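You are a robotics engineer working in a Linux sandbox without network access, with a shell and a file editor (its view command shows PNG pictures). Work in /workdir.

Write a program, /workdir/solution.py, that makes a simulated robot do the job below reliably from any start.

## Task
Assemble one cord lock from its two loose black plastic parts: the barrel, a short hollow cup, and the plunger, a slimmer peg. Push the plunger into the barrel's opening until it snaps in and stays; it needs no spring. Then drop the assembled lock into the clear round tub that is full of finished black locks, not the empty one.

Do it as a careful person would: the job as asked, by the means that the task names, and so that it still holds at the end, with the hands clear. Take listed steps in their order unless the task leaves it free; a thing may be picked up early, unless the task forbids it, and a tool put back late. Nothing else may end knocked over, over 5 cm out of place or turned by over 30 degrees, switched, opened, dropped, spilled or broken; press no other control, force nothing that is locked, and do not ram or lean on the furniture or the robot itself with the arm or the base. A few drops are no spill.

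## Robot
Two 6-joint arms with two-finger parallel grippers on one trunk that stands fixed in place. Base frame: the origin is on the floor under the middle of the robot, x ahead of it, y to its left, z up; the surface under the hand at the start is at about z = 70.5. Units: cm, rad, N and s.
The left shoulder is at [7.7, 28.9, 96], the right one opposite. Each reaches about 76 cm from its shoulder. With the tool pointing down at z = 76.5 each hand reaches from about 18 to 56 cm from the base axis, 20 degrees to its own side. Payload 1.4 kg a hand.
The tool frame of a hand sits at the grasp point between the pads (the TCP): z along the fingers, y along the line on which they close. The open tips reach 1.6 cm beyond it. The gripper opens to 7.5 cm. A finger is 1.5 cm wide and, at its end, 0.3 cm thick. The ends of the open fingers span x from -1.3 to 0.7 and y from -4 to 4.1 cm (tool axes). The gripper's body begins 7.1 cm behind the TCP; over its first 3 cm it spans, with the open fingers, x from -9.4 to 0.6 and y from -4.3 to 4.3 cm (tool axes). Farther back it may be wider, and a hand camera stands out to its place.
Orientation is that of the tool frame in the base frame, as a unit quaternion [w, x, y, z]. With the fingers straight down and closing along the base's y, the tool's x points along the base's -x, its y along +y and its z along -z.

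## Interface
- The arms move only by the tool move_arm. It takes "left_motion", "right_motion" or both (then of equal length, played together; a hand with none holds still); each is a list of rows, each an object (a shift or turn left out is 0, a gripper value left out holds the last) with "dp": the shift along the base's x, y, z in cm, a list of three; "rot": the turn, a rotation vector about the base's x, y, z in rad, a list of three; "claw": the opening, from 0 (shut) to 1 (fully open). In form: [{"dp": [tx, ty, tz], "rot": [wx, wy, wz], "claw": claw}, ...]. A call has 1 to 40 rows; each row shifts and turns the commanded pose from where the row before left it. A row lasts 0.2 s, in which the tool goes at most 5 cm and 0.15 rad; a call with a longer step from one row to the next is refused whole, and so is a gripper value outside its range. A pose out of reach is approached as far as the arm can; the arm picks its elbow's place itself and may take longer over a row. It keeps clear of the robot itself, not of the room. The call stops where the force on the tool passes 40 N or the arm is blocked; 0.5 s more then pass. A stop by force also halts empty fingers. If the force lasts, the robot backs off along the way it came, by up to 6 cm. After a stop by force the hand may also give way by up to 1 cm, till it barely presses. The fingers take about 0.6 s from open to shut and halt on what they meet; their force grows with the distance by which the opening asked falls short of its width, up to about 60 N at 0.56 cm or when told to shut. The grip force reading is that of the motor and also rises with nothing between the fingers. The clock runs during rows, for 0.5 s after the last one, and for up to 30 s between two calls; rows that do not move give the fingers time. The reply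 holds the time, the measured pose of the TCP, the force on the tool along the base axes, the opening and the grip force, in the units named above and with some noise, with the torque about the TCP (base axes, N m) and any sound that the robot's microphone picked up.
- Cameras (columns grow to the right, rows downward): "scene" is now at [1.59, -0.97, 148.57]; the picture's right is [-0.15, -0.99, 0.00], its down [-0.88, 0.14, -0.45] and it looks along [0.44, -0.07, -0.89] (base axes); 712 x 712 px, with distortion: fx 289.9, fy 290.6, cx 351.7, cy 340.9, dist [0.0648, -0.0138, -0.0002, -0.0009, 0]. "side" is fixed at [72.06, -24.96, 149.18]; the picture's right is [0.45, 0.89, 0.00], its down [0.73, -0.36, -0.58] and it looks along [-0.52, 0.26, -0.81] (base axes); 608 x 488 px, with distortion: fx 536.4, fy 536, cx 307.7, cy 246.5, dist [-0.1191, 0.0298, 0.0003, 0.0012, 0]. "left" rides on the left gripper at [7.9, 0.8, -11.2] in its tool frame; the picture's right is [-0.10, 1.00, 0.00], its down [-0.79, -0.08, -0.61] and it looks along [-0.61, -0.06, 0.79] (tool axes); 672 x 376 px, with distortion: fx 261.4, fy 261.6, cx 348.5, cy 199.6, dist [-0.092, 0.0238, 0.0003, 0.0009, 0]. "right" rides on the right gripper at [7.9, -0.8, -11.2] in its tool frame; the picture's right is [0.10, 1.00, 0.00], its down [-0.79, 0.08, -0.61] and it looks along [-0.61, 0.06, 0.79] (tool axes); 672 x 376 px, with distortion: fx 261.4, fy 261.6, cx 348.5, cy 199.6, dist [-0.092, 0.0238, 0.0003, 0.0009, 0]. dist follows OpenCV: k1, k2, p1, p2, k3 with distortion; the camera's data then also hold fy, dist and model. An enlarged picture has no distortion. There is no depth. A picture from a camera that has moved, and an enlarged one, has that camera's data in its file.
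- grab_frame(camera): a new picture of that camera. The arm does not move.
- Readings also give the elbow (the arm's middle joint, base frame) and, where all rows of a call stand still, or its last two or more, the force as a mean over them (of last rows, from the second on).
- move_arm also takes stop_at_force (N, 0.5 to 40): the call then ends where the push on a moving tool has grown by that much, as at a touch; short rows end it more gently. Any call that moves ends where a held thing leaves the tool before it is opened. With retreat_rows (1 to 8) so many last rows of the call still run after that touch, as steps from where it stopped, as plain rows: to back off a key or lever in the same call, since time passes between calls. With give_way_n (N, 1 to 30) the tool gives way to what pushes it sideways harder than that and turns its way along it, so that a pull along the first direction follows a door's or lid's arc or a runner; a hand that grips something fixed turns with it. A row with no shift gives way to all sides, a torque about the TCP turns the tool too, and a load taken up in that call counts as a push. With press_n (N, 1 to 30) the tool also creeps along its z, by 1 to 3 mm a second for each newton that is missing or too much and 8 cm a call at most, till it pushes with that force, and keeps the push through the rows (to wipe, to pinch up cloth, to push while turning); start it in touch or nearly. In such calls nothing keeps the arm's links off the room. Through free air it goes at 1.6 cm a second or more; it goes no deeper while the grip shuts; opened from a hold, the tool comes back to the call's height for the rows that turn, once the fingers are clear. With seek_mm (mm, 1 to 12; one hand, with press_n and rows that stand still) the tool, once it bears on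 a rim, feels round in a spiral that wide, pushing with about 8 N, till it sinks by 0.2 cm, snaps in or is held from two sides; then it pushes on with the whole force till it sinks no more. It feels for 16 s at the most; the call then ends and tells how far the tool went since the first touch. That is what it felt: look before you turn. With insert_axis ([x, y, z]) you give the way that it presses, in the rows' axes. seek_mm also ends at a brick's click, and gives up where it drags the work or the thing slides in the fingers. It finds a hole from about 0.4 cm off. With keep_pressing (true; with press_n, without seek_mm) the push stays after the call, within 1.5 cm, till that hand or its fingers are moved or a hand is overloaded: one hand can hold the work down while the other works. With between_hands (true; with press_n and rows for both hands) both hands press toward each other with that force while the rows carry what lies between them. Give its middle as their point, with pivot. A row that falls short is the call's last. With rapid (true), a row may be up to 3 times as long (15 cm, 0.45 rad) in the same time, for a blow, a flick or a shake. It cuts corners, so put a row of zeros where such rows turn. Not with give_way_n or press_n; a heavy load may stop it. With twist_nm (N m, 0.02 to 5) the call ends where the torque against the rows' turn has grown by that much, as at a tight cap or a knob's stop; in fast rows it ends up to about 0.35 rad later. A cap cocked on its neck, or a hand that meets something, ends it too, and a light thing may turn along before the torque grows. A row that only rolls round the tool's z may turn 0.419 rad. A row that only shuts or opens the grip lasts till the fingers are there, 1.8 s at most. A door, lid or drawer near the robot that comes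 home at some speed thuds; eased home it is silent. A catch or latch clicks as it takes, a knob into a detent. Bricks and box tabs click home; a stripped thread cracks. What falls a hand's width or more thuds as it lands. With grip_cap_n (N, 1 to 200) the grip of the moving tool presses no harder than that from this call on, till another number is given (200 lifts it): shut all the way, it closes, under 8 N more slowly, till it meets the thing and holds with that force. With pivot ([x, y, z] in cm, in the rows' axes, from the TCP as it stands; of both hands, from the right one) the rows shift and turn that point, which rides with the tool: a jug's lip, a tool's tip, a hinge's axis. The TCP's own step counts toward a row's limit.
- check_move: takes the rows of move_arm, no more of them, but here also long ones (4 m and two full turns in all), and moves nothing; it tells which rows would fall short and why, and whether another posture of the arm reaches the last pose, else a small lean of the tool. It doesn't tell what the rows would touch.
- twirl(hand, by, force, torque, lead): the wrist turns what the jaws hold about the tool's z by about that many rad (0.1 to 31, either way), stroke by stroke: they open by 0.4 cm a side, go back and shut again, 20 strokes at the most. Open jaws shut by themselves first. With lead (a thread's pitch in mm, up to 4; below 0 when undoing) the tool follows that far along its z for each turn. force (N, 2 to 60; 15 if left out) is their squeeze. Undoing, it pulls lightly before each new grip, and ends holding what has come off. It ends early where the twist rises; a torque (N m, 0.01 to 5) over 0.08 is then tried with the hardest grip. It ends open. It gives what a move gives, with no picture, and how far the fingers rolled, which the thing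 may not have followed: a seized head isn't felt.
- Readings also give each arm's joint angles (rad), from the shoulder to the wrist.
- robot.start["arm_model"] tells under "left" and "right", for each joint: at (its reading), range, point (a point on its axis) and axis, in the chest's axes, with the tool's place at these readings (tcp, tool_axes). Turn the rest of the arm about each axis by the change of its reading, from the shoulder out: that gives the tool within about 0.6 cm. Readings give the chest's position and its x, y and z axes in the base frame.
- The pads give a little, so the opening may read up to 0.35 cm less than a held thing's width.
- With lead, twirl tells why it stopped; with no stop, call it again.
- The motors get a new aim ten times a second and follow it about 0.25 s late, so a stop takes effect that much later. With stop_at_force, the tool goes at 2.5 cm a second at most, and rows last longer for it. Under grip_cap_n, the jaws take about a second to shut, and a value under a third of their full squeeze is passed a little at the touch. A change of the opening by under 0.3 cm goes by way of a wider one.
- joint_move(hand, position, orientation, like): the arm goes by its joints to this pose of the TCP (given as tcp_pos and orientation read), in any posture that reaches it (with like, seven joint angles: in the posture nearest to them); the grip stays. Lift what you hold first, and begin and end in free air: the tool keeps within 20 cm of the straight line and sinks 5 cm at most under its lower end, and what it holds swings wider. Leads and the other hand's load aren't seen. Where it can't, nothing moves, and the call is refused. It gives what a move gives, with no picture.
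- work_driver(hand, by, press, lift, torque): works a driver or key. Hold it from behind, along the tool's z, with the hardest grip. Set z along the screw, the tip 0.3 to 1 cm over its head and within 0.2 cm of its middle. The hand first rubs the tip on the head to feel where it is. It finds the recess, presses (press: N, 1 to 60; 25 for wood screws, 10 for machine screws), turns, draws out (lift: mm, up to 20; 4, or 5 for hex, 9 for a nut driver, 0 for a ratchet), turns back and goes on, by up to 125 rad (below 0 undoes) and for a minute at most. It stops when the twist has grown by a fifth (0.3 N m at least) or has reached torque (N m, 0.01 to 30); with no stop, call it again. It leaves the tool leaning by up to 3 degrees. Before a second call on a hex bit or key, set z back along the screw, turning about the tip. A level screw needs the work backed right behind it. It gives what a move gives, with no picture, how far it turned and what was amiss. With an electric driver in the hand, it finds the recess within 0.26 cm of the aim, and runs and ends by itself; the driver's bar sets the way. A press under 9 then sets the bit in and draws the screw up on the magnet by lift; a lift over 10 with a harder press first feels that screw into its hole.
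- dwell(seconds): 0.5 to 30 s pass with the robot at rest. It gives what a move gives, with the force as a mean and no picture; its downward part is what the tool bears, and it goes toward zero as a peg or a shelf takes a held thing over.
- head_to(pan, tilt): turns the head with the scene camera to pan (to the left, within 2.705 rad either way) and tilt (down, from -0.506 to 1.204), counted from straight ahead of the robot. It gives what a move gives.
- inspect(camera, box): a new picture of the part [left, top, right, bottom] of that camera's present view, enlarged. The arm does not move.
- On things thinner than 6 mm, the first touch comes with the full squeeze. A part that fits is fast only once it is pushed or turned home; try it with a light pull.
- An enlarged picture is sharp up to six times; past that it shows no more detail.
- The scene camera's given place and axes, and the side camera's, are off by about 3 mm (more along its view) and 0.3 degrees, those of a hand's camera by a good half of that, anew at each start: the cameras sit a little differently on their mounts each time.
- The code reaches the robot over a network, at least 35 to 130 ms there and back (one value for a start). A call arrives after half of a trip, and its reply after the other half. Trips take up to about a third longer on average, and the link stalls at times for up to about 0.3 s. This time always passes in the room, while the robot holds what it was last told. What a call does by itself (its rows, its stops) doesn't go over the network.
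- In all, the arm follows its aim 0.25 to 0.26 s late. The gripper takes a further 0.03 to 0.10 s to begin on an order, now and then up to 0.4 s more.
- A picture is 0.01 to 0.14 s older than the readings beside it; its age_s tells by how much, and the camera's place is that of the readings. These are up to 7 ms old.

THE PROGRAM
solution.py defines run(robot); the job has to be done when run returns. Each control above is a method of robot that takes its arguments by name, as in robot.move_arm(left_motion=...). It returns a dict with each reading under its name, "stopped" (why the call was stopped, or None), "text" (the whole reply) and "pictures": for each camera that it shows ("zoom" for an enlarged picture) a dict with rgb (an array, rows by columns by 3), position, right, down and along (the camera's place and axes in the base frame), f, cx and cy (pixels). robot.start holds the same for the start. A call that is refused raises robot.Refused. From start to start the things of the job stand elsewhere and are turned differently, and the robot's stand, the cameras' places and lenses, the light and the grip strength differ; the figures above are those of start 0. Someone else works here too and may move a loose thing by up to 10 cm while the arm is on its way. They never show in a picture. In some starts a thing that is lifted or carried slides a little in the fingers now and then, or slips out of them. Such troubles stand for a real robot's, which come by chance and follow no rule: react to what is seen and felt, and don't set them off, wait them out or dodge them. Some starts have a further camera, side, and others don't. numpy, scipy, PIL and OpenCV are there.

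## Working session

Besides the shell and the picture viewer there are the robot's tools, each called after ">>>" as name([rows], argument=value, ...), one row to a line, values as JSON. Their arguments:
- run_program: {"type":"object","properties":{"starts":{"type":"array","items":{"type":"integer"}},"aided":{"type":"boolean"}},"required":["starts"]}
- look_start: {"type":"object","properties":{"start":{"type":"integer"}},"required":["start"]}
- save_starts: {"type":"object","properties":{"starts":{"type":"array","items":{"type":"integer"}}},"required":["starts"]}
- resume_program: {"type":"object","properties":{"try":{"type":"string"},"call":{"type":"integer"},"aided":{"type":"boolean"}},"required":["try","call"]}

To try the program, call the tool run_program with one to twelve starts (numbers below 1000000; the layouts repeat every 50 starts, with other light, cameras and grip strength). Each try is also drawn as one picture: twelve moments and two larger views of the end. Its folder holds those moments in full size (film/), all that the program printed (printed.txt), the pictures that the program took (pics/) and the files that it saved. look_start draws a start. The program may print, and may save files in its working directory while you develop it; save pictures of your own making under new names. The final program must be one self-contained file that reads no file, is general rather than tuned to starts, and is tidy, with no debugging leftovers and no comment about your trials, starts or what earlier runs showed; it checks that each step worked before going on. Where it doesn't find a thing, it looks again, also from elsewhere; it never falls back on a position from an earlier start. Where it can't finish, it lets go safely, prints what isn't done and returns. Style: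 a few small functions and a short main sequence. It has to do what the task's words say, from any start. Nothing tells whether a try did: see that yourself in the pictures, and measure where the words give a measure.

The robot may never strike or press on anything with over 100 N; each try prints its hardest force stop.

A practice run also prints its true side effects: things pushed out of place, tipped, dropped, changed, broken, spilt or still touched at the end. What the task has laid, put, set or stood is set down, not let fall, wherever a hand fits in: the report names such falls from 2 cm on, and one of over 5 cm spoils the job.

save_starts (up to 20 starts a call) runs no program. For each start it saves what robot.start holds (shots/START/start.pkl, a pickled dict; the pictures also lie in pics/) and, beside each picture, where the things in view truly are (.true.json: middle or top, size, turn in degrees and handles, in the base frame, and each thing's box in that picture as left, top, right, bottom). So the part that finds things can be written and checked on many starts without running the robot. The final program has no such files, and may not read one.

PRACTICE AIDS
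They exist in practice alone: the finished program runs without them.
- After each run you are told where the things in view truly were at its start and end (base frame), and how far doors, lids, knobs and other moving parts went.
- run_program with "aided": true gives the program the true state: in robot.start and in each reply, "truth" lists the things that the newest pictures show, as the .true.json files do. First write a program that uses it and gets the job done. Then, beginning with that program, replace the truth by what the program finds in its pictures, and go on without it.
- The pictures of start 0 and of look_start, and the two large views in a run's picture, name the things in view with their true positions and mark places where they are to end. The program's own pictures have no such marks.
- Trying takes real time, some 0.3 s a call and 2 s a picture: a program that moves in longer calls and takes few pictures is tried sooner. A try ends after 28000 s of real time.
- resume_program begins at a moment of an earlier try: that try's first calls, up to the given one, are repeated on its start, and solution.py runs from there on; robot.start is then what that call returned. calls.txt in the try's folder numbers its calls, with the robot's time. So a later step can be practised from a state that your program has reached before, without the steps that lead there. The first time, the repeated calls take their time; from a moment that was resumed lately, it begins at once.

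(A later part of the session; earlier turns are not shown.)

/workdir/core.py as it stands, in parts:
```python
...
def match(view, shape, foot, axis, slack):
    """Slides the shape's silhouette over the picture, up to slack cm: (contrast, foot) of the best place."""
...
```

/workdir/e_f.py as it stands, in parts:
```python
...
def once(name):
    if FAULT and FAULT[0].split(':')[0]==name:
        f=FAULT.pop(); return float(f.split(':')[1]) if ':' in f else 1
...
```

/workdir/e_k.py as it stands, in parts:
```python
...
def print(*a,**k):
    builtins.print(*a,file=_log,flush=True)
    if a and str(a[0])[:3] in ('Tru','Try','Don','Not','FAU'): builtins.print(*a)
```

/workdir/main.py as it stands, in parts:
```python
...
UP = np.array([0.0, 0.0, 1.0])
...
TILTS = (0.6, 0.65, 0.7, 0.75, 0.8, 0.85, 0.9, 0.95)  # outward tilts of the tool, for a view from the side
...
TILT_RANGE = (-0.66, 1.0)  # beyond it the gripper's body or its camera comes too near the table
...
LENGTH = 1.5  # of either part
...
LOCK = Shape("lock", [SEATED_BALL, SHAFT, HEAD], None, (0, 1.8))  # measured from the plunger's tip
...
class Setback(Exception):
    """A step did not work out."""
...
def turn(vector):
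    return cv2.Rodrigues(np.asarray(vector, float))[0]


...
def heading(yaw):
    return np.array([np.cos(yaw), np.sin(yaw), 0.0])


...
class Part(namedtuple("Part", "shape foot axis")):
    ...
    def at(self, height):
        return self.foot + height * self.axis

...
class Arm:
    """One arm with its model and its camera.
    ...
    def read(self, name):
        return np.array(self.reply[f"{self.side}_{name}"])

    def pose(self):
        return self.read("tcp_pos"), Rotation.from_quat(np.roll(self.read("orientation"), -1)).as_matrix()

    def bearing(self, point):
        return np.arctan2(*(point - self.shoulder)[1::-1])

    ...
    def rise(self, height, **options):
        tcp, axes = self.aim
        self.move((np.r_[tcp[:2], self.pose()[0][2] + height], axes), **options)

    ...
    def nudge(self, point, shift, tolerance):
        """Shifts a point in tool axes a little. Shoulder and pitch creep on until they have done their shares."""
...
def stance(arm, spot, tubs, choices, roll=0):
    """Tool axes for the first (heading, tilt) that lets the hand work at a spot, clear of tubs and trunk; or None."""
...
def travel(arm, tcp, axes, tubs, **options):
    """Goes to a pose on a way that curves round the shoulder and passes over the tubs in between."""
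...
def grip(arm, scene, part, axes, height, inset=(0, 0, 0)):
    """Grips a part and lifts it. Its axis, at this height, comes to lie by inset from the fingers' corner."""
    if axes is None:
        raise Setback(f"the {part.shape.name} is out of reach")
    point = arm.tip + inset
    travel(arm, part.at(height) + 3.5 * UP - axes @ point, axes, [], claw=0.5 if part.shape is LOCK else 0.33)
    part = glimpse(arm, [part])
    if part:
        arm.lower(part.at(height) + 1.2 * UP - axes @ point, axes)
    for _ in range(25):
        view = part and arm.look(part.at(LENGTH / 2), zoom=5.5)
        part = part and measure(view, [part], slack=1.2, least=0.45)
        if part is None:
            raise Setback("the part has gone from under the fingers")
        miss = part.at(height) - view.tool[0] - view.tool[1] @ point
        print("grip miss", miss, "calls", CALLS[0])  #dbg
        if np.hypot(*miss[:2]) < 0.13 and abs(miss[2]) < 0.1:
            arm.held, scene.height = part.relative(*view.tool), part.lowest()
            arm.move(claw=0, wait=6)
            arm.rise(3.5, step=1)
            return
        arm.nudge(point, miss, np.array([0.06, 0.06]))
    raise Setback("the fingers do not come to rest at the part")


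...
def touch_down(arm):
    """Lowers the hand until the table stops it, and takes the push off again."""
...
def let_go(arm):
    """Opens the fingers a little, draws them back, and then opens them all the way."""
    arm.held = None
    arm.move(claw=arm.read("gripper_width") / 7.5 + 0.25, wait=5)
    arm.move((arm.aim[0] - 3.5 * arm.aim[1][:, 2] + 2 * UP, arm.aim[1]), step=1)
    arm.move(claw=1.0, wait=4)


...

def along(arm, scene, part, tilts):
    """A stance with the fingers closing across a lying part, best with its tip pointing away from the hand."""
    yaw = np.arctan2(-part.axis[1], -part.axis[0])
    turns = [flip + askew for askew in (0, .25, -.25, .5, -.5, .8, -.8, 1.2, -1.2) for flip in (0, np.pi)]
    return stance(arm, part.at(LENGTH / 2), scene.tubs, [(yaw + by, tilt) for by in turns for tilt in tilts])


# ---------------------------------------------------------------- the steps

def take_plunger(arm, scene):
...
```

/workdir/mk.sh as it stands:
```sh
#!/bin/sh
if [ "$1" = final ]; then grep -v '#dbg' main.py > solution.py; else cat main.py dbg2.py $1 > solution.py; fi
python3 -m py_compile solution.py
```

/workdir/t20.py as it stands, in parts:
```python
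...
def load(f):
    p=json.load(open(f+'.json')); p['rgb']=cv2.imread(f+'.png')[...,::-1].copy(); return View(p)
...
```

```bash
cd /workdir && cat > e_m.py <<'EOF'
class Stop(Exception): pass
_move=Arm.move
def raw(arm,rows,**k):
    arm.reply=arm.robot.move_arm(left_motion=rows,**k)
def move(self,*p,claw=None,**k):
    if claw==0 and not p:
        R=[]; self.held=None; self.rise(3)
        rng=np.random.default_rng(1)
        for rep in range(48):
            raw(self,[{"claw":.33}]+[{"dp":[0,0,0]}]*3,grip_cap_n=200)
            self.nudge(self.tip,rng.normal(0,.1,3)+np.array([[0,0,.3],[.2,0,-.3],[-.2,.1,.3],[0,0,-.3]][rep%4]),np.array([.06,.06]))
            m=rep//4%4
            p0=self.pose()[0]; a0=self.read("joint angles"); t0=self.reply["time_s"]
            if m==0: raw(self,[{"claw":.14},{"dp":[0,0,0]},{"dp":[0,0,0]}])
            if m==1: raw(self,[{"claw":c} for c in np.linspace(.33,.14,11)[1:].tolist()])
            if m==2: raw(self,[{"claw":0}],grip_cap_n=3)
            if m==3: raw(self,[{"dp":[0,0,0]}]*10)
            R.append(np.r_[m,self.pose()[0]-p0,self.read("gripper_width"),self.reply["time_s"]-t0,self.read("joint angles")-a0,p0-self.aim[0]])
        np.save('R.npy',R)
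        raise Stop
    return _move(self,*p,claw=claw,**k)
Arm.move=move
_run=run
def run(robot):
    try: _run(robot)
    except Stop: pass
EOF
./mk.sh e_m.py
```

```text
(no output)
```

>>> run_program(starts=[7177,7096])

```text
start 7177: the program ran to its end; ended at 409 s after 356 calls; force stops 0; side effects: none; picture: runs/078_start7177/film.png
truly, at the start (base frame, cm): lock barrel middle [55.4, 1.5, 71.2], turned -158.0 degrees; tub of cord locks middle [42.8, -10.9, 73.8], turned -116.0 degrees; bag of springs middle [45.4, -40.2, 71.7]
truly, at the end (base frame, cm): lock barrel middle [55.4, 1.5, 71.2], turned -158.0 degrees; tub of cord locks middle [42.8, -10.9, 73.8], turned -116.0 degrees; lock plunger middle [64.5, 0.0, 71.2], turned -90.0 degrees; empty clear tub middle [66.2, -15.5, 73.8], turned -90.0 degrees; kitchen scale middle [75.5, -33.5, 71.4], turned -90.0 degrees; bag of springs middle [45.4, -40.2, 71.7]; kitchen scale tare button middle [66.9, -39.0, 72.4], slid to -0.0 (shut 0.0, open 0.2); tally count key middle [50.6, -62.7, 72.6], slid to -0.0 (shut 0.0, open 0.2); tally counter middle [52.0, -63.5, 71.5], turned -90.0 degrees
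truly, parts that move: tally count key slides from 0 (shut) to 2 (open) mm: -0 at the start, -0 to -0 on the way, -0 at the end; tally reset key slides from 0 (shut) to 2 (open) mm: -0 at the start, -0 to -0 on the way, -0 at the end; kitchen scale tare button slides from 0 (shut) to 2 (open) mm: -0 at the start, -0 to -0 on the way, -0 at the end; lock spring coils slides from 0 (shut) to 7 (open) mm: 0 at the start, 0 to 0 on the way, 0 at the end

start 7096: the program ran to its end; ended at 549 s after 476 calls; force stops 0; side effects: none; picture: runs/078_start7096/film.png
truly, at the start (base frame, cm): lock barrel middle [61.5, 14.8, 71.2], turned -138.0 degrees; tub of cord locks middle [34.2, -15.7, 73.8], turned 91.0 degrees; empty clear tub middle [61.2, -15.5, 73.8], turned -90.0 degrees; lock plunger middle [59.5, 0.0, 71.2], turned -90.0 degrees; bag of springs middle [40.4, -40.2, 71.7]
truly, at the end (base frame, cm): lock barrel middle [61.5, 14.8, 71.2], turned -138.0 degrees; tub of cord locks middle [34.2, -15.7, 73.8], turned 91.0 degrees; lock plunger middle [60.2, -0.3, 71.2], turned -102.0 degrees; empty clear tub middle [61.2, -15.5, 73.8], turned -90.0 degrees; bag of springs middle [40.4, -40.2, 71.7]; kitchen scale middle [70.5, -33.5, 71.4], turned -90.0 degrees; tally count key middle [45.6, -62.7, 72.6], slid to -0.0 (shut 0.0, open 0.2); tally counter middle [47.0, -63.5, 71.5], turned -90.0 degrees; kitchen scale tare button middle [61.9, -39.0, 72.4], slid to -0.0 (shut 0.0, open 0.2)
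truly, parts that move: tally count key slides from 0 (shut) to 2 (open) mm: -0 at the start, -0 to -0 on the way, -0 at the end; tally reset key slides from 0 (shut) to 2 (open) mm: -0 at the start, -0 to -0 on the way, -0 at the end; kitchen scale tare button slides from 0 (shut) to 2 (open) mm: -0 at the start, -0 to -0 on the way, -0 at the end; lock spring coils slides from 0 (shut) to 7 (open) mm: 0 at the start, 0 to 0 on the way, 0 at the end
```

```bash
cd /workdir && python3 -c "
import numpy as np
np.set_printoptions(precision=2,suppress=True,linewidth=200)
for s in (7177,7096):
    R=np.load('runs/078_start%d/R.npy'%s)
    for m in range(4):
        r=R[R[:,0]==m]
        print(s,m,np.linalg.norm(r[:,1:4],axis=1),'w',r[0,4],'t',r[0,5])
    if s==7177:
        for r in R: print(int(r[0]),r[1:4],np.degrees(r[6:13]),r[13:])
"
```

```text
7177 0 [0.1  0.04 0.1  0.19 0.12 0.29 0.09 0.61 0.57 0.34 0.2  0.97] w 1.1 t 1.3999999999999986
7177 1 [0.19 1.08 0.11 1.33 0.62 0.45 0.43 0.63 0.91 0.45 0.16 0.51] w 1.1 t 3.200000000000003
7177 2 [0.59 0.41 0.19 0.22 0.3  0.17 0.67 0.48 0.18 0.46 0.23 0.27] w 0.02 t 2.1000000000000085
7177 3 [0.03 0.02 0.03 0.02 0.2  0.02 0.05 0.01 0.01 0.38 0.6  0.04] w 2.5 t 2.5999999999999943
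0 [ 0.02 -0.01  0.1 ] [ 0.   -0.11  0.    0.    0.    0.    0.  ] [-0.24  0.26 -1.37]
0 [0.   0.04 0.  ] [-0.06 -0.11  0.    0.17 -0.11  0.    0.  ] [ 0.09 -0.02  0.04]
0 [-0.07  0.03  0.06] [ 0.   -0.23  0.    0.11  0.29  0.    0.  ] [-0.05  0.03 -0.46]
0 [ 0.05 -0.02  0.18] [ 0.   -0.17  0.    0.    0.11  0.    0.  ] [-0.12  0.08 -0.48]
1 [-0.02 -0.06 -0.18] [ 0.06  0.11  0.    0.11 -0.29  0.11  0.  ] [-0.11  0.15 -0.48]
1 [-0.3   0.15 -1.03] [ 0.    1.09  0.   -0.4   0.34  0.    0.  ] [ 0.27 -0.1   0.69]
1 [-0.05 -0.08 -0.06] [ 0.06 -0.17  0.    0.57 -0.52  0.    0.  ] [-0.07  0.14 -0.66]
1 [ 0.44 -0.29  1.22] [ 0.   -0.29  0.   -1.66  0.86  0.    0.  ] [-0.23  0.17 -1.04]
2 [ 0.14 -0.05  0.57] [ 0.   -0.29  0.   -0.46  0.4   0.11  0.  ] [-0.03  0.17 -0.74]
2 [0.01 0.   0.41] [ 0.   -0.29  0.   -0.29  0.57  0.    0.  ] [ 0.09  0.02 -0.28]
2 [ 0.    0.11 -0.15] [ 0.   -0.11  0.    0.4  -0.17 -0.11  0.  ] [-0.1   0.05 -0.67]
2 [ 0.09 -0.09  0.18] [ 0.    0.4   0.   -1.2   0.69  0.    0.  ] [0.04 0.01 0.02]
3 [ 0.01 -0.01  0.03] [ 0.    0.    0.   -0.11  0.    0.    0.  ] [-0.03  0.19 -0.78]
3 [ 0.01 -0.01  0.01] [0. 0. 0. 0. 0. 0. 0.] [0.17 0.02 0.25]
3 [0.02 0.   0.02] [0. 0. 0. 0. 0. 0. 0.] [ 0.09  0.12 -0.22]
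3 [ 0.01 -0.01  0.02] [0. 0. 0. 0. 0. 0. 0.] [ 0.03  0.06 -0.01]
0 [ 0.03 -0.04 -0.11] [ 0.11  0.23  0.   -0.11 -0.06  0.06  0.  ] [-0.05  0.06 -0.23]
0 [-0.1   0.01 -0.27] [ 0.06  0.06  0.    0.29 -0.23  0.06  0.  ] [ 0.14 -0.04  0.38]
0 [ 0.04  0.02 -0.08] [ 0.    0.23  0.   -0.11 -0.11  0.    0.  ] [-0.11  0.09 -0.66]
0 [ 0.13 -0.14  0.58] [ 0.   -0.29  0.   -0.63  0.4  -0.4   0.  ] [-0.02  0.11 -0.27]
1 [-0.19  0.13 -0.58] [ 0.    0.29  0.    0.52 -0.23  0.    0.  ] [ 0.21 -0.1   0.27]
1 [-0.13  0.16 -0.4 ] [-0.11  0.11  0.    0.69 -0.4  -0.06  0.  ] [ 0.19 -0.19  0.14]
1 [ 0.11 -0.1   0.4 ] [ 0.11 -0.4   0.    0.    0.    0.11  0.  ] [-0.18  0.09 -0.89]
1 [ 0.13 -0.09  0.61] [ 0.11 -0.52  0.   -0.4   0.4   0.11  0.  ] [-0.04 -0.01 -0.47]
2 [ 0.05 -0.03  0.29] [ 0.   -0.11  0.   -0.52  0.4   0.    0.  ] [-0.1  -0.05 -0.59]
2 [ 0.08  0.14 -0.05] [-0.23 -0.11  0.    0.29 -0.17 -0.11  0.  ] [ 0.08 -0.29  0.26]
2 [ 0.18 -0.06  0.64] [ 0.   -0.4   0.   -0.4   0.4   0.   -0.11] [-0.2   0.08 -0.93]
2 [ 0.14 -0.05  0.46] [ 0.    0.    0.   -0.8   0.69  0.06  0.  ] [-0.07  0.05 -0.4 ]
3 [ 0.11 -0.03  0.16] [ 0.    0.    0.   -0.23  0.    0.    0.  ] [ 0.11 -0.05  0.32]
3 [0.01 0.01 0.01] [ 0.   -0.11  0.    0.06 -0.11 -0.11  0.  ] [ 0.16 -0.2   0.46]
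3 [-0.02 -0.01 -0.04] [0.   0.   0.   0.   0.   0.06 0.  ] [-0.28  0.07 -1.06]
3 [ 0.    0.   -0.01] [0. 0. 0. 0. 0. 0. 0.] [ 0.03 -0.13  0.33]
0 [-0.09  0.07 -0.56] [-0.11  0.4   0.    0.57 -0.69 -0.11  0.  ] [ 0.03 -0.12  0.4 ]
0 [-0.12  0.09 -0.31] [-0.11  0.11  0.    0.4  -0.06 -0.06  0.  ] [ 0.11 -0.18  0.32]
0 [-0.1   0.08 -0.16] [ 0.   -0.4   0.    1.09 -0.69 -0.11  0.  ] [-0.26  0.   -0.94]
0 [ 0.36 -0.14  0.89] [ 0.   -0.29  0.   -0.92  0.52 -0.11  0.  ] [-0.24  0.   -0.47]
1 [-0.42  0.14 -0.8 ] [ 0.11 -0.06  0.    1.55 -0.46 -0.11  0.  ] [ 0.09 -0.09  0.18]
1 [ 0.21 -0.08  0.39] [ 0.    0.23  0.   -1.09  0.52  0.    0.  ] [ 0.07 -0.08  0.31]
1 [-0.06  0.02 -0.15] [ 0.   -0.17  0.    0.8  -0.46 -0.11  0.  ] [-0.12  0.01 -0.61]
1 [-0.13  0.1  -0.48] [ 0.    0.11  0.    0.8  -0.52  0.11  0.  ] [-0.05 -0.03 -0.19]
2 [0.09 0.01 0.16] [-0.11  0.23  0.   -0.8   0.57  0.    0.  ] [-0.1  -0.06 -0.22]
2 [ 0.2  -0.06  0.41] [ 0.    0.4   0.   -1.43  0.8   0.4   0.  ] [ 0.   -0.16  0.16]
2 [0.01 0.05 0.22] [ 0.   -0.63  0.    0.52 -0.06 -0.11  0.  ] [-0.14  0.06 -1.  ]
2 [ 0.05 -0.05  0.26] [ 0.11 -0.17  0.    0.06  0.    0.    0.  ] [ 0.1  -0.06  0.04]
3 [ 0.    0.01 -0.01] [0.   0.11 0.   0.   0.   0.   0.  ] [ 0.12 -0.11  0.09]
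3 [-0.14  0.15 -0.32] [-0.11  0.11  0.    0.4   0.   -0.11 -0.11] [ 0.13 -0.21  0.19]
3 [ 0.28 -0.18  0.5 ] [ 0.    0.11  0.   -1.03  0.17  0.06 -0.11] [-0.18  0.18 -0.58]
3 [0.02 0.   0.03] [0. 0. 0. 0. 0. 0. 0.] [ 0.    0.01 -0.17]
7096 0 [0.14 0.4  0.16 0.02 0.02 0.17 0.14 0.11 0.19 0.13 0.05 0.04] w 1.06 t 1.3999999999999986
7096 1 [0.32 0.05 0.04 0.31 0.14 0.51 0.08 0.41 0.53 0.53 0.22 0.17] w 1.08 t 3.200000000000003
7096 2 [0.12 0.52 0.19 0.06 0.45 0.06 0.25 0.09 0.04 0.43 0.16 0.59] w 0.07 t 2.0999999999999943
7096 3 [0.03 0.28 0.05 0.01 0.03 0.02 0.09 0.05 0.   0.01 0.05 0.01] w 2.5 t 2.6999999999999886
```

```bash
cd /workdir && cat rch.py | head -30; ls shots | head -5; cat runs/071_start7177/log.txt | tail -60
```

```text
import pickle,numpy as np
exec(open('core.py').read())
np.set_printoptions(precision=2,suppress=True,linewidth=200)
class Rb: start=pickle.load(open('shots/4/start.pkl','rb'))
A=Arm(Rb,'left'); print(A.range, A.zero)
for tilt in (.7,.85):
  for D in (24,28,32,36,60,64,68,70):
    for off in (0,.7):
        yaw=-.5; X=np.array([6,30,72.5])+D*heading(yaw); R=attitude(yaw+off,tilt); h=heading(yaw+off)
        out=[A.solve(X+dz*UP-Q@FINGERTIP,Q) for dz,Q in ((0,R),(8,R),(0,turn(-h*.35)@R))]
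        print(tilt,D,off,*out)
0
1
10
11
12
grip miss [-0.33  0.03 -0.13] calls 36
 m14 1.00 plunger [64.72 -0.99 72.27] [-46.8 -32.6   5.2] score 0.958 
grip miss [ 0.  0. -0.] calls 40
Trying again: the fingers are empty.
spot [52.8   7.35 71.25] core -1.54 flank -1.38 around -0.05
spot [66.9  -1.2  71.25] core -1.52 flank -0.76 around 0.05
Truth [('barrel', [52.8, 7.4, 71.2], 0)]
 m15 1.00 plunger [67.52 -1.59 72.47] [-28.1 -49.6   5.8] score 0.982 margin 0.023
Trying again: the plunger is out of reach.
spot [52.8   7.35 71.25] core -1.55 flank -1.39 around -0.04
spot [66.9  -1.2  71.25] core -1.52 flank -0.76 around 0.05
Truth [('barrel', [52.8, 7.4, 71.2], 0)]
 m16 0.98 plunger [67.53 -1.61 72.47] [-28.  -49.7   5.7] score 0.983 margin 0.013
Trying again: the plunger is out of reach.
spot [52.8   7.35 71.25] core -1.55 flank -1.38 around -0.05
spot [66.9  -1.2  71.25] core -1.53 flank -0.76 around 0.05
Truth [('barrel', [52.8, 7.4, 71.2], 0)]
 m17 1.00 plunger [67.69 -1.65 72.42] [-28.2 -49.5   5.9] score 0.989 margin 0.017
Trying again: the plunger is out of reach.
spot [52.8   7.35 71.25] core -1.54 flank -1.40 around -0.05
spot [66.9  -1.2  71.25] core -1.53 flank -0.76 around 0.04
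Truth [('barrel', [52.8, 7.4, 71.2], 0)]
 m18 0.98 plunger [67.51 -1.59 72.48] [-27.8 -49.8   5.7] score 0.991 margin 0.009
Trying again: the plunger is out of reach.
spot [52.8   7.35 71.25] core -1.55 flank -1.39 around -0.05
spot [66.9  -1.2  71.25] core -1.52 flank -0.77 around 0.04
Truth [('barrel', [52.8, 7.4, 71.2], 0)]
 m19 1.00 plunger [67.51 -1.59 72.46] [-28.1 -49.6   5.8] score 0.988 margin 0.023
Trying again: the plunger is out of reach.
spot [52.8   7.35 71.25] core -1.55 flank -1.39 around -0.04
spot [66.9  -1.2  71.25] core -1.53 flank -0.76 around 0.05
Truth [('barrel', [52.8, 7.4, 71.2], 0)]
 m20 1.00 plunger [67.47 -1.58 72.44] [-27.7 -49.8   5.7] score 0.990 margin 0.011
Trying again: the plunger is out of reach.
spot [52.8   7.35 71.25] core -1.56 flank -1.39 around -0.05
spot [66.9  -1.05 71.25] core -1.56 flank -0.74 around 0.04
Truth [('barrel', [52.8, 7.4, 71.2], 0)]
 m21 1.00 plunger [67.66 -1.73 72.44] [-28.4 -49.4   6. ] score 0.987 margin 0.012
Trying again: the plunger is out of reach.
spot [52.8   7.35 71.25] core -1.56 flank -1.39 around -0.04
spot [66.9  -1.2  71.25] core -1.51 flank -0.77 around 0.05
Truth [('barrel', [52.8, 7.4, 71.2], 0)]
 m22 1.00 plunger [67.49 -1.62 72.44] [-28.  -49.7   5.7] score 0.987 margin 0.047
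Trying again: the plunger is out of reach.
spot [52.8   7.35 71.25] core -1.57 flank -1.37 around -0.04
spot [66.9  -1.2  71.25] core -1.52 flank -0.77 around 0.04
Truth [('barrel', [52.8, 7.4, 71.2], 0)]
 m23 1.00 plunger [67.5  -1.57 72.45] [-27.6 -49.9   5.7] score 0.984 margin 0.018
Trying again: the plunger is out of reach.
spot [52.8   7.35 71.25] core -1.55 flank -1.39 around -0.05
spot [66.9  -1.2  71.25] core -1.51 flank -0.76 around 0.05
Truth [('barrel', [52.8, 7.4, 71.2], 0)]
 m24 1.00 plunger [67.51 -1.56 72.46] [-27.7 -49.8   5.7] score 0.992 margin 0.015
Trying again: the plunger is out of reach.
spot [52.8   7.35 71.25] core -1.54 flank -1.38 around -0.05
spot [66.9  -1.2  71.25] core -1.51 flank -0.77 around 0.05
Truth [('barrel', [52.8, 7.4, 71.2], 0)]
 m25 1.00 plunger [67.53 -1.55 72.43] [-27.8 -49.8   5.7] score 0.988 margin 0.019
Trying again: the plunger is out of reach.
Not done: no lock is assembled.
```

```bash
cd /workdir && head -45 runs/071_start7177/log.txt; cat > rch2.py <<'EOF'
import pickle,numpy as np
exec(open('main.py').read())
np.set_printoptions(precision=2,suppress=True,linewidth=200)
class Rb: start=pickle.load(open('shots/4/start.pkl','rb'))
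A=Arm(Rb,'left'); print(A.range, A.zero, A.shoulder)
for tilt in (.55,.7,.8,.85,.9,.95,1.0):
  row=[]
  for off in (0,.3,.6,.9,1.2,1.57):
    yaw=-.5
    best=0
    for D in np.arange(55,76,.25):
        X=np.r_[A.shoulder[:2],71.]+D*heading(yaw)
        if stance(A,X,[],[(yaw+off,tilt)]) is not None: best=D
    row.append(best)
  print(tilt,row)
EOF
python3 rch2.py
```

```text
FAULT [[0, 0.8, 1.9]]
tip [ 0.32  0.02 -0.4 ] 0.007885645511045161
spot [55.35  1.5  71.25] core -1.56 flank -1.29 around -0.02
spot [64.35 -0.   71.25] core -1.42 flank -0.43 around 0.04
 m1 0.69 barrel [54.57  6.38 71.51] [-40.  -41.1   0.6] score 0.690 
Trying again: no barrel is to be seen within reach.
spot [52.8   7.35 71.25] core -1.54 flank -1.39 around -0.04
spot [64.5  -0.   71.25] core -1.38 flank -0.52 around 0.04
Truth [('barrel', [52.8, 7.4, 71.2], 0)]
 m2 0.98 plunger [64.68 -1.24 71.85] [-1.3  0.6 57.3] score 1.145 margin 0.189
 m3 0.93 plunger [64.8  -1.39 71.7 ] [-2.4  1.1 57.2] score 1.096 
 m4 0.93 plunger [64.63 -1.29 71.76] [-4.   2.5 57.1] score 1.106 
grip miss [-0.47  0.   -1.47] calls 10
 m5 0.93 plunger [64.58 -1.29 71.9 ] [-4.2  2.6 57.1] score 1.085 
grip miss [-0.06 -0.09  0.46] calls 12
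 m6 0.94 plunger [64.66 -1.26 71.86] [-4.2  2.5 57.1] score 1.115 
grip miss [-0.    0.02 -0.32] calls 18
 m7 0.96 plunger [64.63 -1.25 71.84] [-4.   2.5 57.1] score 1.111 
grip miss [ 0.04  0.01 -0.03] calls 23
Trying again: the fingers are empty.
spot [52.8   7.35 71.25] core -1.53 flank -1.37 around -0.04
spot [64.2  -0.   71.25] core -1.46 flank -0.76 around 0.04
Truth [('barrel', [52.8, 7.4, 71.2], 0)]
 m8 0.76 plunger [64.47 -0.52 72.65] [-56.5  -6.7   7.1] score 1.022 margin 0.020
 m9 0.56 plunger [66.6  -1.4  71.48] [-56.8   2.2   7.5] score 0.556 
Trying again: the part has gone from under the fingers.
spot [52.8   7.35 71.25] core -1.56 flank -1.40 around -0.04
spot [64.2  -0.   71.25] core -1.46 flank -0.77 around 0.04
Truth [('barrel', [52.8, 7.4, 71.2], 0)]
 m10 1.00 plunger [64.81 -0.21 72.43] [-41.1 -39.7   3.6] score 1.001 margin 0.029
 m11 0.98 plunger [65.04 -0.99 72.16] [-45.2 -34.9   4.8] score 0.991 
 m12 0.99 plunger [64.73 -0.98 72.27] [-46.4 -33.2   5.2] score 0.973 
grip miss [-0.11 -0.12 -0.48] calls 34
 m13 1.00 plunger [64.73 -1.02 72.27] [-46.6 -32.9   5.2] score 0.964 
grip miss [-0.33  0.03 -0.13] calls 36
 m14 1.00 plunger [64.72 -0.99 72.27] [-46.8 -32.6   5.2] score 0.958 
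grip miss [ 0.  0. -0.] calls 40
Trying again: the fingers are empty.
spot [52.8   7.35 71.25] core -1.54 flank -1.38 around -0.05
spot [66.9  -1.2  71.25] core -1.52 flank -0.76 around 0.05
Truth [('barrel', [52.8, 7.4, 71.2], 0)]
 m15 1.00 plunger [67.52 -1.59 72.47] [-28.1 -49.6   5.8] score 0.982 margin 0.023
Trying again: the plunger is out of reach.
spot [52.8   7.35 71.25] core -1.55 flank -1.39 around -0.04
spot [66.9  -1.2  71.25] core -1.52 flank -0.76 around 0.05
[[-2.58  3.02]
 [-1.54  2.06]
 [ 0.03  3.05]
 [-1.54  1.54]
 [ 0.03  3.11]
 [-2.06  2.06]] [0.58 0.33 1.51 1.3  1.58 0.57] [ 5.99 30.01 91.91]
0.55 [np.float64(61.75), np.float64(61.5), np.float64(60.25), np.float64(58.5), np.float64(55.75), 0]
0.7 [np.float64(65.25), np.float64(64.75), np.float64(63.25), np.float64(60.75), np.float64(56.75), 0]
0.8 [np.float64(67.5), np.float64(66.75), np.float64(65.0), np.float64(62.0), np.float64(57.25), 0]
0.85 [np.float64(68.5), np.float64(67.75), np.float64(65.75), np.float64(62.5), np.float64(57.75), 0]
0.9 [np.float64(69.25), np.float64(68.75), np.float64(66.75), np.float64(63.25), np.float64(58.0), 0]
0.95 [np.float64(70.25), np.float64(69.5), np.float64(67.5), np.float64(63.75), np.float64(58.25), 0]
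1.0 [np.float64(71.0), np.float64(70.25), np.float64(68.0), np.float64(64.25), np.float64(58.25), 0]
```

```bash
cd /workdir && cat e_f.py; echo ------; cat e_k.py; echo -----; cat todo.json; python3 -c "
import json
L=json.load(open('layouts.json')); print(type(L), list(L.items())[:3] if isinstance(L,dict) else L[:3])"
```

```text
import json,fcntl
with open('/workdir/todo.json','r+') as _f:
    fcntl.flock(_f,fcntl.LOCK_EX); _t=json.load(_f); FAULT=[_t.pop(0)]; _f.seek(0); _f.truncate(); json.dump(_t,_f)
print('FAULT',FAULT)
def once(name):
    if FAULT and FAULT[0].split(':')[0]==name:
        f=FAULT.pop(); return float(f.split(':')[1]) if ':' in f else 1
def slip(arm):
    arm.robot.move_arm(left_motion=[{'claw':.4},{'dp':[0,0,0]},{'dp':[0,0,0]}]); arm.robot.move_arm(left_motion=[{'claw':0}]+[{'dp':[0,0,0]}]*4)
_enter=enter
def enter(arm,barrel,axes,offset):
    o=once('topple')
    r=_enter(arm,barrel,axes,-o if o else offset)
    if once('inbore'): slip(arm)
    return r
_assemble=assemble
def assemble(arm,scene):
    h=once('plunger')
    if h: arm.rise(h-3.5); slip(arm)
    t=once('tumble')
    if t: arm.move((arm.aim[0]+2*UP,turn(t*arm.aim[1][:,1])@arm.aim[1])); slip(arm)
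    t=once('tumbleside')
    if t: arm.move((arm.aim[0]+2*UP,arm.aim[1]@turn([0,0,t]))); slip(arm)
    _assemble(arm,scene)
    h=once('lock')
    if h: arm.rise(h-4); slip(arm)
------
import json,fcntl
with open('/workdir/todo.json','r+') as _f:
    fcntl.flock(_f,fcntl.LOCK_EX); _t=json.load(_f); FAULT=[_t.pop(0)]; _f.seek(0); _f.truncate(); json.dump(_t,_f)
print('FAULT',FAULT)
_survey=survey
def survey(arm,scene,lookout=None):
    _survey(arm,scene,lookout)
    if FAULT:
        yaw,tilt,roll=FAULT.pop()
        b=find_part(arm,scene,[BARREL],scene.wide,TILTS[4:])
        grip(arm,scene,b,facing(arm,b.foot,scene.tubs,TILTS[4:]),.75,BY_THE_BALL)
        spot=np.array([42,11,TABLE+1]); axes=attitude(arm.bearing(spot)+yaw,tilt)@turn([0,0,roll])
        arm.rise(4); travel(arm,spot+4.5*UP-axes@arm.tip,axes,scene.tubs); touch_down(arm); let_go(arm)
        _survey(arm,scene,lookout)
    t=arm.robot.grab_frame(camera='scene').get('truth',[])
    print('Truth',[(x['name'][5:],x['centre'],x.get('tilt')) for x in t if x['name'] in('lock barrel',)])
def print(*a,**k):
    builtins.print(*a,file=_log,flush=True)
    if a and str(a[0])[:3] in ('Tru','Try','Don','Not','FAU'): builtins.print(*a)
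-----
[]<class 'dict'> [('0', {'B': [37.7, 8.3], 'P': [54.5, 0.0], 'U': [35.5, -17.6]}), ('1', {'B': [66.6, 3.7], 'P': [64.5, -5.0], 'U': [41.3, -19.6]}), ('2', {'B': [43.3, 19.8], 'P': [64.5, 5.0], 'U': [40.0, -8.5]})]
```

```bash
cd /workdir && cp main.py main_v9.py && python3 - <<'EOF'
s=open('main.py').read()
old=s[s.index('def along(arm'):s.index('# ---------------------------------------------------------------- the steps')]
new='''def along(arm, scene, part, tilts):
    """A stance with the fingers closing across a lying part, best with its tip pointing away; else any that reaches."""
    spot, yaw = part.at(LENGTH / 2), np.arctan2(-part.axis[1], -part.axis[0])
    turns = [flip + askew for askew in (0, .25, -.25, .5, -.5, .8, -.8, 1.2, -1.2) for flip in (0, np.pi)]
    stretched = [(arm.bearing(spot), tilt) for tilt in TILTS + TILT_RANGE[1:]]
    return stance(arm, spot, scene.tubs, [(yaw + by, tilt) for by in turns for tilt in tilts] + stretched)


'''
s=s.replace(old,new)
old='''    point = arm.tip + inset
    travel(arm, part.at(height) + 3.5 * UP - axes @ point, axes, [], claw=0.5 if part.shape is LOCK else 0.33)
'''
new='''    point, slim = arm.tip + inset, part.shape is not LOCK and abs(part.axis @ axes[:, 1]) < 0.4
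    travel(arm, part.at(height) + 3.5 * UP - axes @ point, axes, [], claw=0.33 if slim else 0.5)
'''
assert old in s
s=s.replace(old,new)
open('main.py','w').write(s)
EOF
python3 -c "
import json,numpy as np
L=json.load(open('layouts.json'))
for k,v in L.items():
    if v.get('P'): 
        d=np.hypot(v['P'][0]-6,v['P'][1]-30)
        if d>63: print(k,v,round(d,1))
"
```

```text
1 {'B': [66.6, 3.7], 'P': [64.5, -5.0], 'U': [41.3, -19.6]} 68.2
2 {'B': [43.3, 19.8], 'P': [64.5, 5.0], 'U': [40.0, -8.5]} 63.6
6 {'B': [52.2, 9.8], 'P': [64.5, 0.0], 'U': [45.5, -18.9]} 65.7
7 {'B': [46.5, 16.9], 'P': [59.5, -5.0], 'U': [38.7, -21.6]} 63.9
8 {'B': [55.1, 14.3], 'P': [64.5, 0.0], 'U': [39.1, -15.5]} 65.7
9 {'B': [36.0, 9.6], 'P': [59.5, -5.0], 'U': [38.6, -12.1]} 63.9
16 {'B': [44.7, -7.4], 'P': [59.5, -5.0], 'U': [40.6, -25.1]} 63.9
18 {'B': [50.8, 5.6], 'P': [64.5, 5.0], 'U': [45.9, -10.3]} 63.6
22 {'B': [59.8, 0.0], 'P': [59.5, -5.0], 'U': [38.0, -24.3]} 63.9
23 {'B': [51.6, 7.4], 'P': [59.5, -5.0], 'U': [42.5, -14.5]} 63.9
24 {'B': [44.4, 19.3], 'P': [64.5, 0.0], 'U': [42.6, -16.3]} 65.7
25 {'B': [61.2, 9.1], 'P': [59.5, -5.0], 'U': [38.1, -11.5]} 63.9
27 {'B': [55.4, 1.5], 'P': [64.5, 0.0], 'U': [42.8, -10.9]} 65.7
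37 {'B': [65.2, 15.0], 'P': [64.5, 0.0], 'U': [50.4, -18.0]} 65.7
38 {'B': [56.5, 7.3], 'P': [59.5, -5.0], 'U': [41.7, -24.4]} 63.9
```

```bash
cd /workdir && cat > mv.py <<'EOF'
import glob,re,json,numpy as np
L=json.load(open('layouts.json'))
seen=set(); n=set()
for f in sorted(glob.glob('runs/*_start*/log.txt')):
    s=int(f.split('start')[1].split('/')[0]); t=open(f).read()
    if 'FAULT' in t and s in seen: continue
    groups=[];cur=[];why=[]
    for l in t.splitlines():
        m=re.match(r'spot \[\s*([-\d.]+)\s+([-\d.]+)',l)
        if m: cur.append((float(m[1]),float(m[2])))
        else:
            if cur: groups.append(cur); cur=[]
            if l.startswith('Trying'): why.append(l[14:50])
    if cur: groups.append(cur)
    if not groups: continue
    n.add(s)
    if len(groups)>1 and why and s not in seen:
        new=[p for p in groups[1] if min(np.hypot(p[0]-q[0],p[1]-q[1]) for q in groups[0])>2.5]
        if new and ('seen' in why[0] or 'gone' in why[0] or 'stand where' in why[0]):
            seen.add(s); print(f.split('/')[1],groups[0],'->',groups[1],why[0],'FAULT' in t)
print(len(n),len(seen))
EOF
python3 mv.py
```

```text
029_start132 [(52.5, 4.95), (58.65, -0.0)] -> [(52.5, 4.95), (40.95, 29.85)] no barrel is to be seen within reach False
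029_start138 [(59.55, -4.35), (57.0, 8.1)] -> [(55.65, 8.25), (36.0, 34.65), (38.7, 35.1), (40.65, 35.4), (42.45, 35.1), (45.15, 29.85)] the barrel has gone from under the p False
048_start22 [(59.1, -0.45), (58.5, -5.4), (44.4, -26.7)] -> [(59.1, -0.45), (44.4, -26.85), (42.9, 28.35)] no barrel is to be seen within reach True
048_start29 [(43.5, 4.5), (53.85, 0.15)] -> [(43.2, 4.2), (51.0, 33.45)] the barrel has gone from under the p True
053_start2021 [(37.5, 10.65), (53.85, -5.25)] -> [(36.0, 10.95), (43.65, 35.55), (46.05, 35.85), (47.55, 35.55), (49.8, 35.85), (52.05, 30.45)] the barrel has gone from under the p False
054_start3014 [(53.55, 5.25), (54.9, 10.5)] -> [(63.75, 5.85), (50.55, 36.75)] no barrel is to be seen within reach False
060_start5014 [(54.45, 5.25), (55.5, 10.5)] -> [(62.1, 4.5), (40.2, 34.35)] no barrel is to be seen within reach False
065_start143 [(55.8, 1.95), (59.25, -0.0)] -> [(62.25, 5.4), (42.9, 30.3)] no barrel is to be seen within reach False
065_start93 [(55.65, 1.95), (59.25, -0.0)] -> [(50.85, 0.3), (42.15, 29.7)] no barrel is to be seen within reach False
065_start96 [(58.95, -0.45), (61.05, 13.95)] -> [(60.75, 14.7), (62.25, 15.0), (42.45, 29.85)] the barrel has gone from under the p False
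070_start7155 [(47.25, 4.5), (54.6, -4.8)] -> [(45.15, 16.8), (54.6, -4.8)] no barrel is to be seen within reach True
070_start7176 [(48.9, 2.7), (59.7, 0.15)] -> [(53.1, -2.7), (59.85, 0.15)] no barrel is to be seen within reach True
071_start7157 [(46.5, 16.8), (59.25, -5.1)] -> [(49.95, 21.75), (59.25, -5.1)] no barrel is to be seen within reach True
071_start7167 [(41.85, 20.4), (58.65, 0.6)] -> [(49.05, 27.0), (58.65, 0.6)] no barrel is to be seen within reach True
071_start7177 [(55.35, 1.5), (64.35, -0.0)] -> [(52.8, 7.35), (64.5, -0.0)] no barrel is to be seen within reach True
153 15
```

```bash
cd /workdir && cat >> e_f.py <<'EOF'
_assemble2=assemble
def assemble(arm,scene):
    t=once('lay')
    if t:
        arm.move((arm.aim[0]+1.5*UP,turn(t*heading(arm.bearing(arm.aim[0])))@arm.aim[1])); touch_down(arm); let_go(arm)
        raise Setback('laid')
    _assemble2(arm,scene)
EOF
echo '["lay:0.9","lay:-0.9","lay:0.9","lay:-0.9","lay:0.9","lay:-0.9"]' > todo.json; ./mk.sh e_f.py
```

```text
(no output)
```

>>> run_program(starts=[7227,7224,7237,7256,7258,7251], aided=true)

```text
start 7227: the program ran to its end; ended at 270 s after 215 calls; force stops 0; side effects: none; picture: runs/079_start7227/film.png
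truly, at the start (base frame, cm): lock barrel middle [55.4, 1.5, 71.2], turned -158.0 degrees; tub of cord locks middle [42.8, -10.9, 73.8], turned -116.0 degrees; bag of springs middle [45.4, -40.2, 71.7]; empty clear tub middle [66.2, -15.5, 73.8], turned -90.0 degrees; lock plunger middle [64.5, 0.0, 71.2], turned -90.0 degrees; kitchen scale tare button middle [66.9, -39.0, 72.4], slid to -0.0 (shut 0.0, open 0.2)
truly, at the end (base frame, cm): lock barrel middle [41.0, -6.6, 75.4], turned 142.0 degrees; tub of cord locks middle [42.8, -10.9, 73.8], turned -116.0 degrees; bag of springs middle [45.4, -40.2, 71.7]; tally count key middle [50.6, -62.7, 72.6], slid to -0.0 (shut 0.0, open 0.2); tally counter middle [52.0, -63.5, 71.5], turned -90.0 degrees
truly, parts that move: kitchen scale tare button slides from 0 (shut) to 2 (open) mm: -0 at the start, -0 to -0 on the way, -0 at the end; tally count key slides from 0 (shut) to 2 (open) mm: -0 at the start, -0 to -0 on the way, -0 at the end; tally reset key slides from 0 (shut) to 2 (open) mm: -0 at the start, -0 to -0 on the way, -0 at the end; lock spring coils slides from 0 (shut) to 7 (open) mm: 0 at the start, 0 to 0 on the way, 0 at the end
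FAULT ['lay:0.9']
Trying again: laid.
Set down -0.66 [45.9 29.4 71.5] [-0.1   0.59 -0.8 ]
Trying again: the plunger has fallen over.
Settle 0.49
Done: the lock is in the tub of finished locks.

start 7224: the program ran to its end; ended at 281 s after 229 calls; force stops 0; side effects: none; picture: runs/079_start7224/film.png
truly, at the start (base frame, cm): lock barrel middle [44.4, 19.3, 71.2], turned 159.0 degrees; tub of cord locks middle [42.6, -16.3, 73.8], turned -161.0 degrees; bag of springs middle [45.4, -40.2, 71.7]; lock plunger middle [64.5, 0.0, 71.2], turned -90.0 degrees
truly, at the end (base frame, cm): lock barrel middle [41.3, -14.2, 75.5], turned 74.0 degrees; tub of cord locks middle [42.6, -16.3, 73.8], turned -161.0 degrees; bag of springs middle [45.4, -40.2, 71.7]; tally count key middle [50.6, -62.7, 72.6], slid to -0.0 (shut 0.0, open 0.2); tally counter middle [52.0, -63.5, 71.5], turned -90.0 degrees
truly, parts that move: tally count key slides from 0 (shut) to 2 (open) mm: -0 at the start, -0 to -0 on the way, -0 at the end; tally reset key slides from 0 (shut) to 2 (open) mm: -0 at the start, -0 to -0 on the way, -0 at the end; lock spring coils slides from 0 (shut) to 7 (open) mm: 0 at the start, 0 to 0 on the way, 0 at the end; kitchen scale tare button slides from 0 (shut) to 2 (open) mm: -0 at the start, -0 to -0 on the way, -0 at the end
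FAULT ['lay:-0.9']
Trying again: laid.
Set down -0.66 [48.45 30.75 71.5 ] [-0.11 -0.6  -0.79]
Trying again: the plunger has fallen over.
Settle 0.30
Done: the lock is in the tub of finished locks.

start 7237: the program ran to its end; ended at 273 s after 234 calls; force stops 0; side effects: none; picture: runs/079_start7237/film.png
truly, at the start (base frame, cm): lock barrel middle [65.2, 15.0, 71.2], turned 107.0 degrees; tub of cord locks middle [50.4, -18.0, 73.8], turned -85.0 degrees; bag of springs middle [45.4, -40.2, 71.7]; empty clear tub middle [66.2, -15.5, 73.8], turned -90.0 degrees; lock plunger middle [64.5, 0.0, 71.2], turned -90.0 degrees
truly, at the end (base frame, cm): lock barrel middle [48.4, -14.2, 75.1], turned 29.0 degrees; tub of cord locks middle [50.3, -17.9, 73.8], turned -85.0 degrees; bag of springs middle [45.4, -40.2, 71.7]; tally count key middle [50.6, -62.7, 72.6], slid to -0.0 (shut 0.0, open 0.2); tally counter middle [52.0, -63.5, 71.5], turned -90.0 degrees
truly, parts that move: tally count key slides from 0 (shut) to 2 (open) mm: -0 at the start, -0 to -0 on the way, -0 at the end; tally reset key slides from 0 (shut) to 2 (open) mm: -0 at the start, -0 to -0 on the way, -0 at the end; kitchen scale tare button slides from 0 (shut) to 2 (open) mm: -0 at the start, -0 to -0 on the way, -0 at the end; lock spring coils slides from 0 (shut) to 7 (open) mm: 0 at the start, 0 to 0 on the way, 0 at the end
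FAULT ['lay:0.9']
Trying again: laid.
Set down -0.6455946704685136 [45.75 29.4  71.5 ] [-0.1   0.58 -0.81]
Trying again: the plunger has fallen over.
Settle 0.61
Done: the lock is in the tub of finished locks.

start 7256: the program ran to its end; ended at 549 s after 456 calls; force stops 0; side effects: none; picture: runs/079_start7256/film.png
truly, at the start (base frame, cm): lock barrel middle [52.2, 9.8, 71.2], turned 107.0 degrees; tub of cord locks middle [45.5, -18.9, 73.8], turned 124.0 degrees; bag of springs middle [45.4, -40.2, 71.7]
truly, at the end (base frame, cm): lock barrel middle [42.9, -14.7, 74.3], turned 25.0 degrees; tub of cord locks middle [45.5, -18.9, 73.8], turned 124.0 degrees; bag of springs middle [45.4, -40.2, 71.7]; tally count key middle [50.6, -62.7, 72.6], slid to -0.0 (shut 0.0, open 0.2); tally counter middle [52.0, -63.5, 71.5], turned -90.0 degrees
truly, parts that move: tally count key slides from 0 (shut) to 2 (open) mm: -0 at the start, -0 to -0 on the way, -0 at the end; tally reset key slides from 0 (shut) to 2 (open) mm: -0 at the start, -0 to -0 on the way, -0 at the end; kitchen scale tare button slides from 0 (shut) to 2 (open) mm: -0 at the start, -0 to -0 on the way, -0 at the end; lock spring coils slides from 0 (shut) to 7 (open) mm: 0 at the start, 0 to 0 on the way, 0 at the end
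FAULT ['lay:-0.9']
Trying again: the arm stopped: out of reach.
Trying again: the barrel has gone from under the plunger.
Set down 0.8418587463455167 [46.05 29.4  71.5 ] [ 0.73  0.   -0.68]
Set down 0.6458197246424708 [41.4  24.15 71.5 ] [ 0.58  0.   -0.81]
Trying again: the barrel has fallen over.
Set down 0.6409411754029293 [40.65 33.75 71.5 ] [ 0.59 -0.   -0.81]
Set down 0.85 [48.9  30.45 71.5 ] [ 0.13  0.73 -0.67]
Trying again: the barrel has fallen over.
Set down 0.6316246480377963 [42.45 24.15 71.5 ] [ 0.58  0.02 -0.81]
Set down 0.29470198599664066 [41.4 33.  71.5] [ 0.28  0.02 -0.96]
Trying again: the barrel has fallen over.
Settle 0.26
Done: the lock is in the tub of finished locks.

start 7258: the program ran to its end; ended at 258 s after 226 calls; force stops 0; side effects: none; picture: runs/079_start7258/film.png
truly, at the start (base frame, cm): lock barrel middle [55.1, 14.3, 71.2], turned -124.0 degrees; tub of cord locks middle [39.1, -15.5, 73.8], turned -92.0 degrees; bag of springs middle [45.4, -40.2, 71.7]; empty clear tub middle [66.2, -15.5, 73.8], turned -90.0 degrees; lock plunger middle [64.5, 0.0, 71.2], turned -90.0 degrees
truly, at the end (base frame, cm): lock barrel middle [38.2, -12.1, 75.2], turned 145.0 degrees; tub of cord locks middle [39.1, -15.5, 73.8], turned -92.0 degrees; bag of springs middle [45.4, -40.2, 71.7]; tally count key middle [50.6, -62.7, 72.6], slid to -0.0 (shut 0.0, open 0.2); tally counter middle [52.0, -63.5, 71.5], turned -90.0 degrees
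truly, parts that move: tally count key slides from 0 (shut) to 2 (open) mm: -0 at the start, -0 to -0 on the way, -0 at the end; tally reset key slides from 0 (shut) to 2 (open) mm: -0 at the start, -0 to -0 on the way, -0 at the end; kitchen scale tare button slides from 0 (shut) to 2 (open) mm: -0 at the start, -0 to -0 on the way, -0 at the end; lock spring coils slides from 0 (shut) to 7 (open) mm: 0 at the start, 0 to 0 on the way, 0 at the end
FAULT ['lay:-0.9']
Trying again: the arm stopped: out of reach.
Set down -0.4687436185392655 [45.6  29.55 71.5 ] [-0.17 -0.4  -0.9 ]
Trying again: the plunger has fallen over.
Settle 0.53
Done: the lock is in the tub of finished locks.

start 7251: the program ran to its end; ended at 718 s after 569 calls; force stops 1, the hardest at 40 N; side effects: none; picture: runs/079_start7251/film.png
truly, at the start (base frame, cm): lock barrel middle [66.6, 3.7, 71.2], turned 132.0 degrees; tub of cord locks middle [41.3, -19.6, 73.8], turned -46.0 degrees
truly, at the end (base frame, cm): lock barrel middle [40.3, -15.7, 74.8], turned 45.0 degrees; tub of cord locks middle [41.3, -19.6, 73.8], turned -46.0 degrees; bag of springs middle [45.4, -45.2, 71.7]; tally count key middle [50.6, -67.7, 72.6], slid to -0.0 (shut 0.0, open 0.2); tally counter middle [52.0, -68.5, 71.5], turned -90.0 degrees
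truly, parts that move: tally count key slides from 0 (shut) to 2 (open) mm: -0 at the start, -0 to -0 on the way, -0 at the end; tally reset key slides from 0 (shut) to 2 (open) mm: -0 at the start, -0 to -0 on the way, -0 at the end; kitchen scale tare button slides from 0 (shut) to 2 (open) mm: -0 at the start, -0 to -0 on the way, -0 at the end; lock spring coils slides from 0 (shut) to 7 (open) mm: 0 at the start, 0 to 0 on the way, 0 at the end
FAULT ['lay:0.9']
Trying again: laid.
Trying again: the part has gone from under the fingers.
Trying again: the part has gone from under the fingers.
Trying again: the part has gone from under the fingers.
Set down -0.5603313557850598 [47.55 28.05 71.5 ] [-0.07  0.51 -0.86]
Trying again: the arm stopped: stopped in row 11 (left hand): the held thing left the tool; the commanded pose is now the measured one.
Trying again: the part has gone from under the fingers.
Trying again: the part has gone from under the fingers.
Trying again: the arm stopped: stopped in row 1 (left hand): the force on the tool passed its limit at 40 N (the readings are from after the stop); the commanded pose is now the measured one.
Set down -0.6411320339254907 [47.55 28.05 71.5 ] [-0.08  0.58 -0.81]
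Trying again: the plunger has fallen over.
Set down 0.5185962838385798 [41.55 32.4  71.5 ] [ 0.51  0.01 -0.86]
Trying again: the barrel is out of reach with this grip.
Set down 0.5180618480420467 [48.45 24.15 71.5 ] [ 0.52  0.02 -0.86]
Trying again: the barrel is out of reach with this grip.
Settle 1.13
Settle 0.21
Done: the lock is in the tub of finished locks.
```

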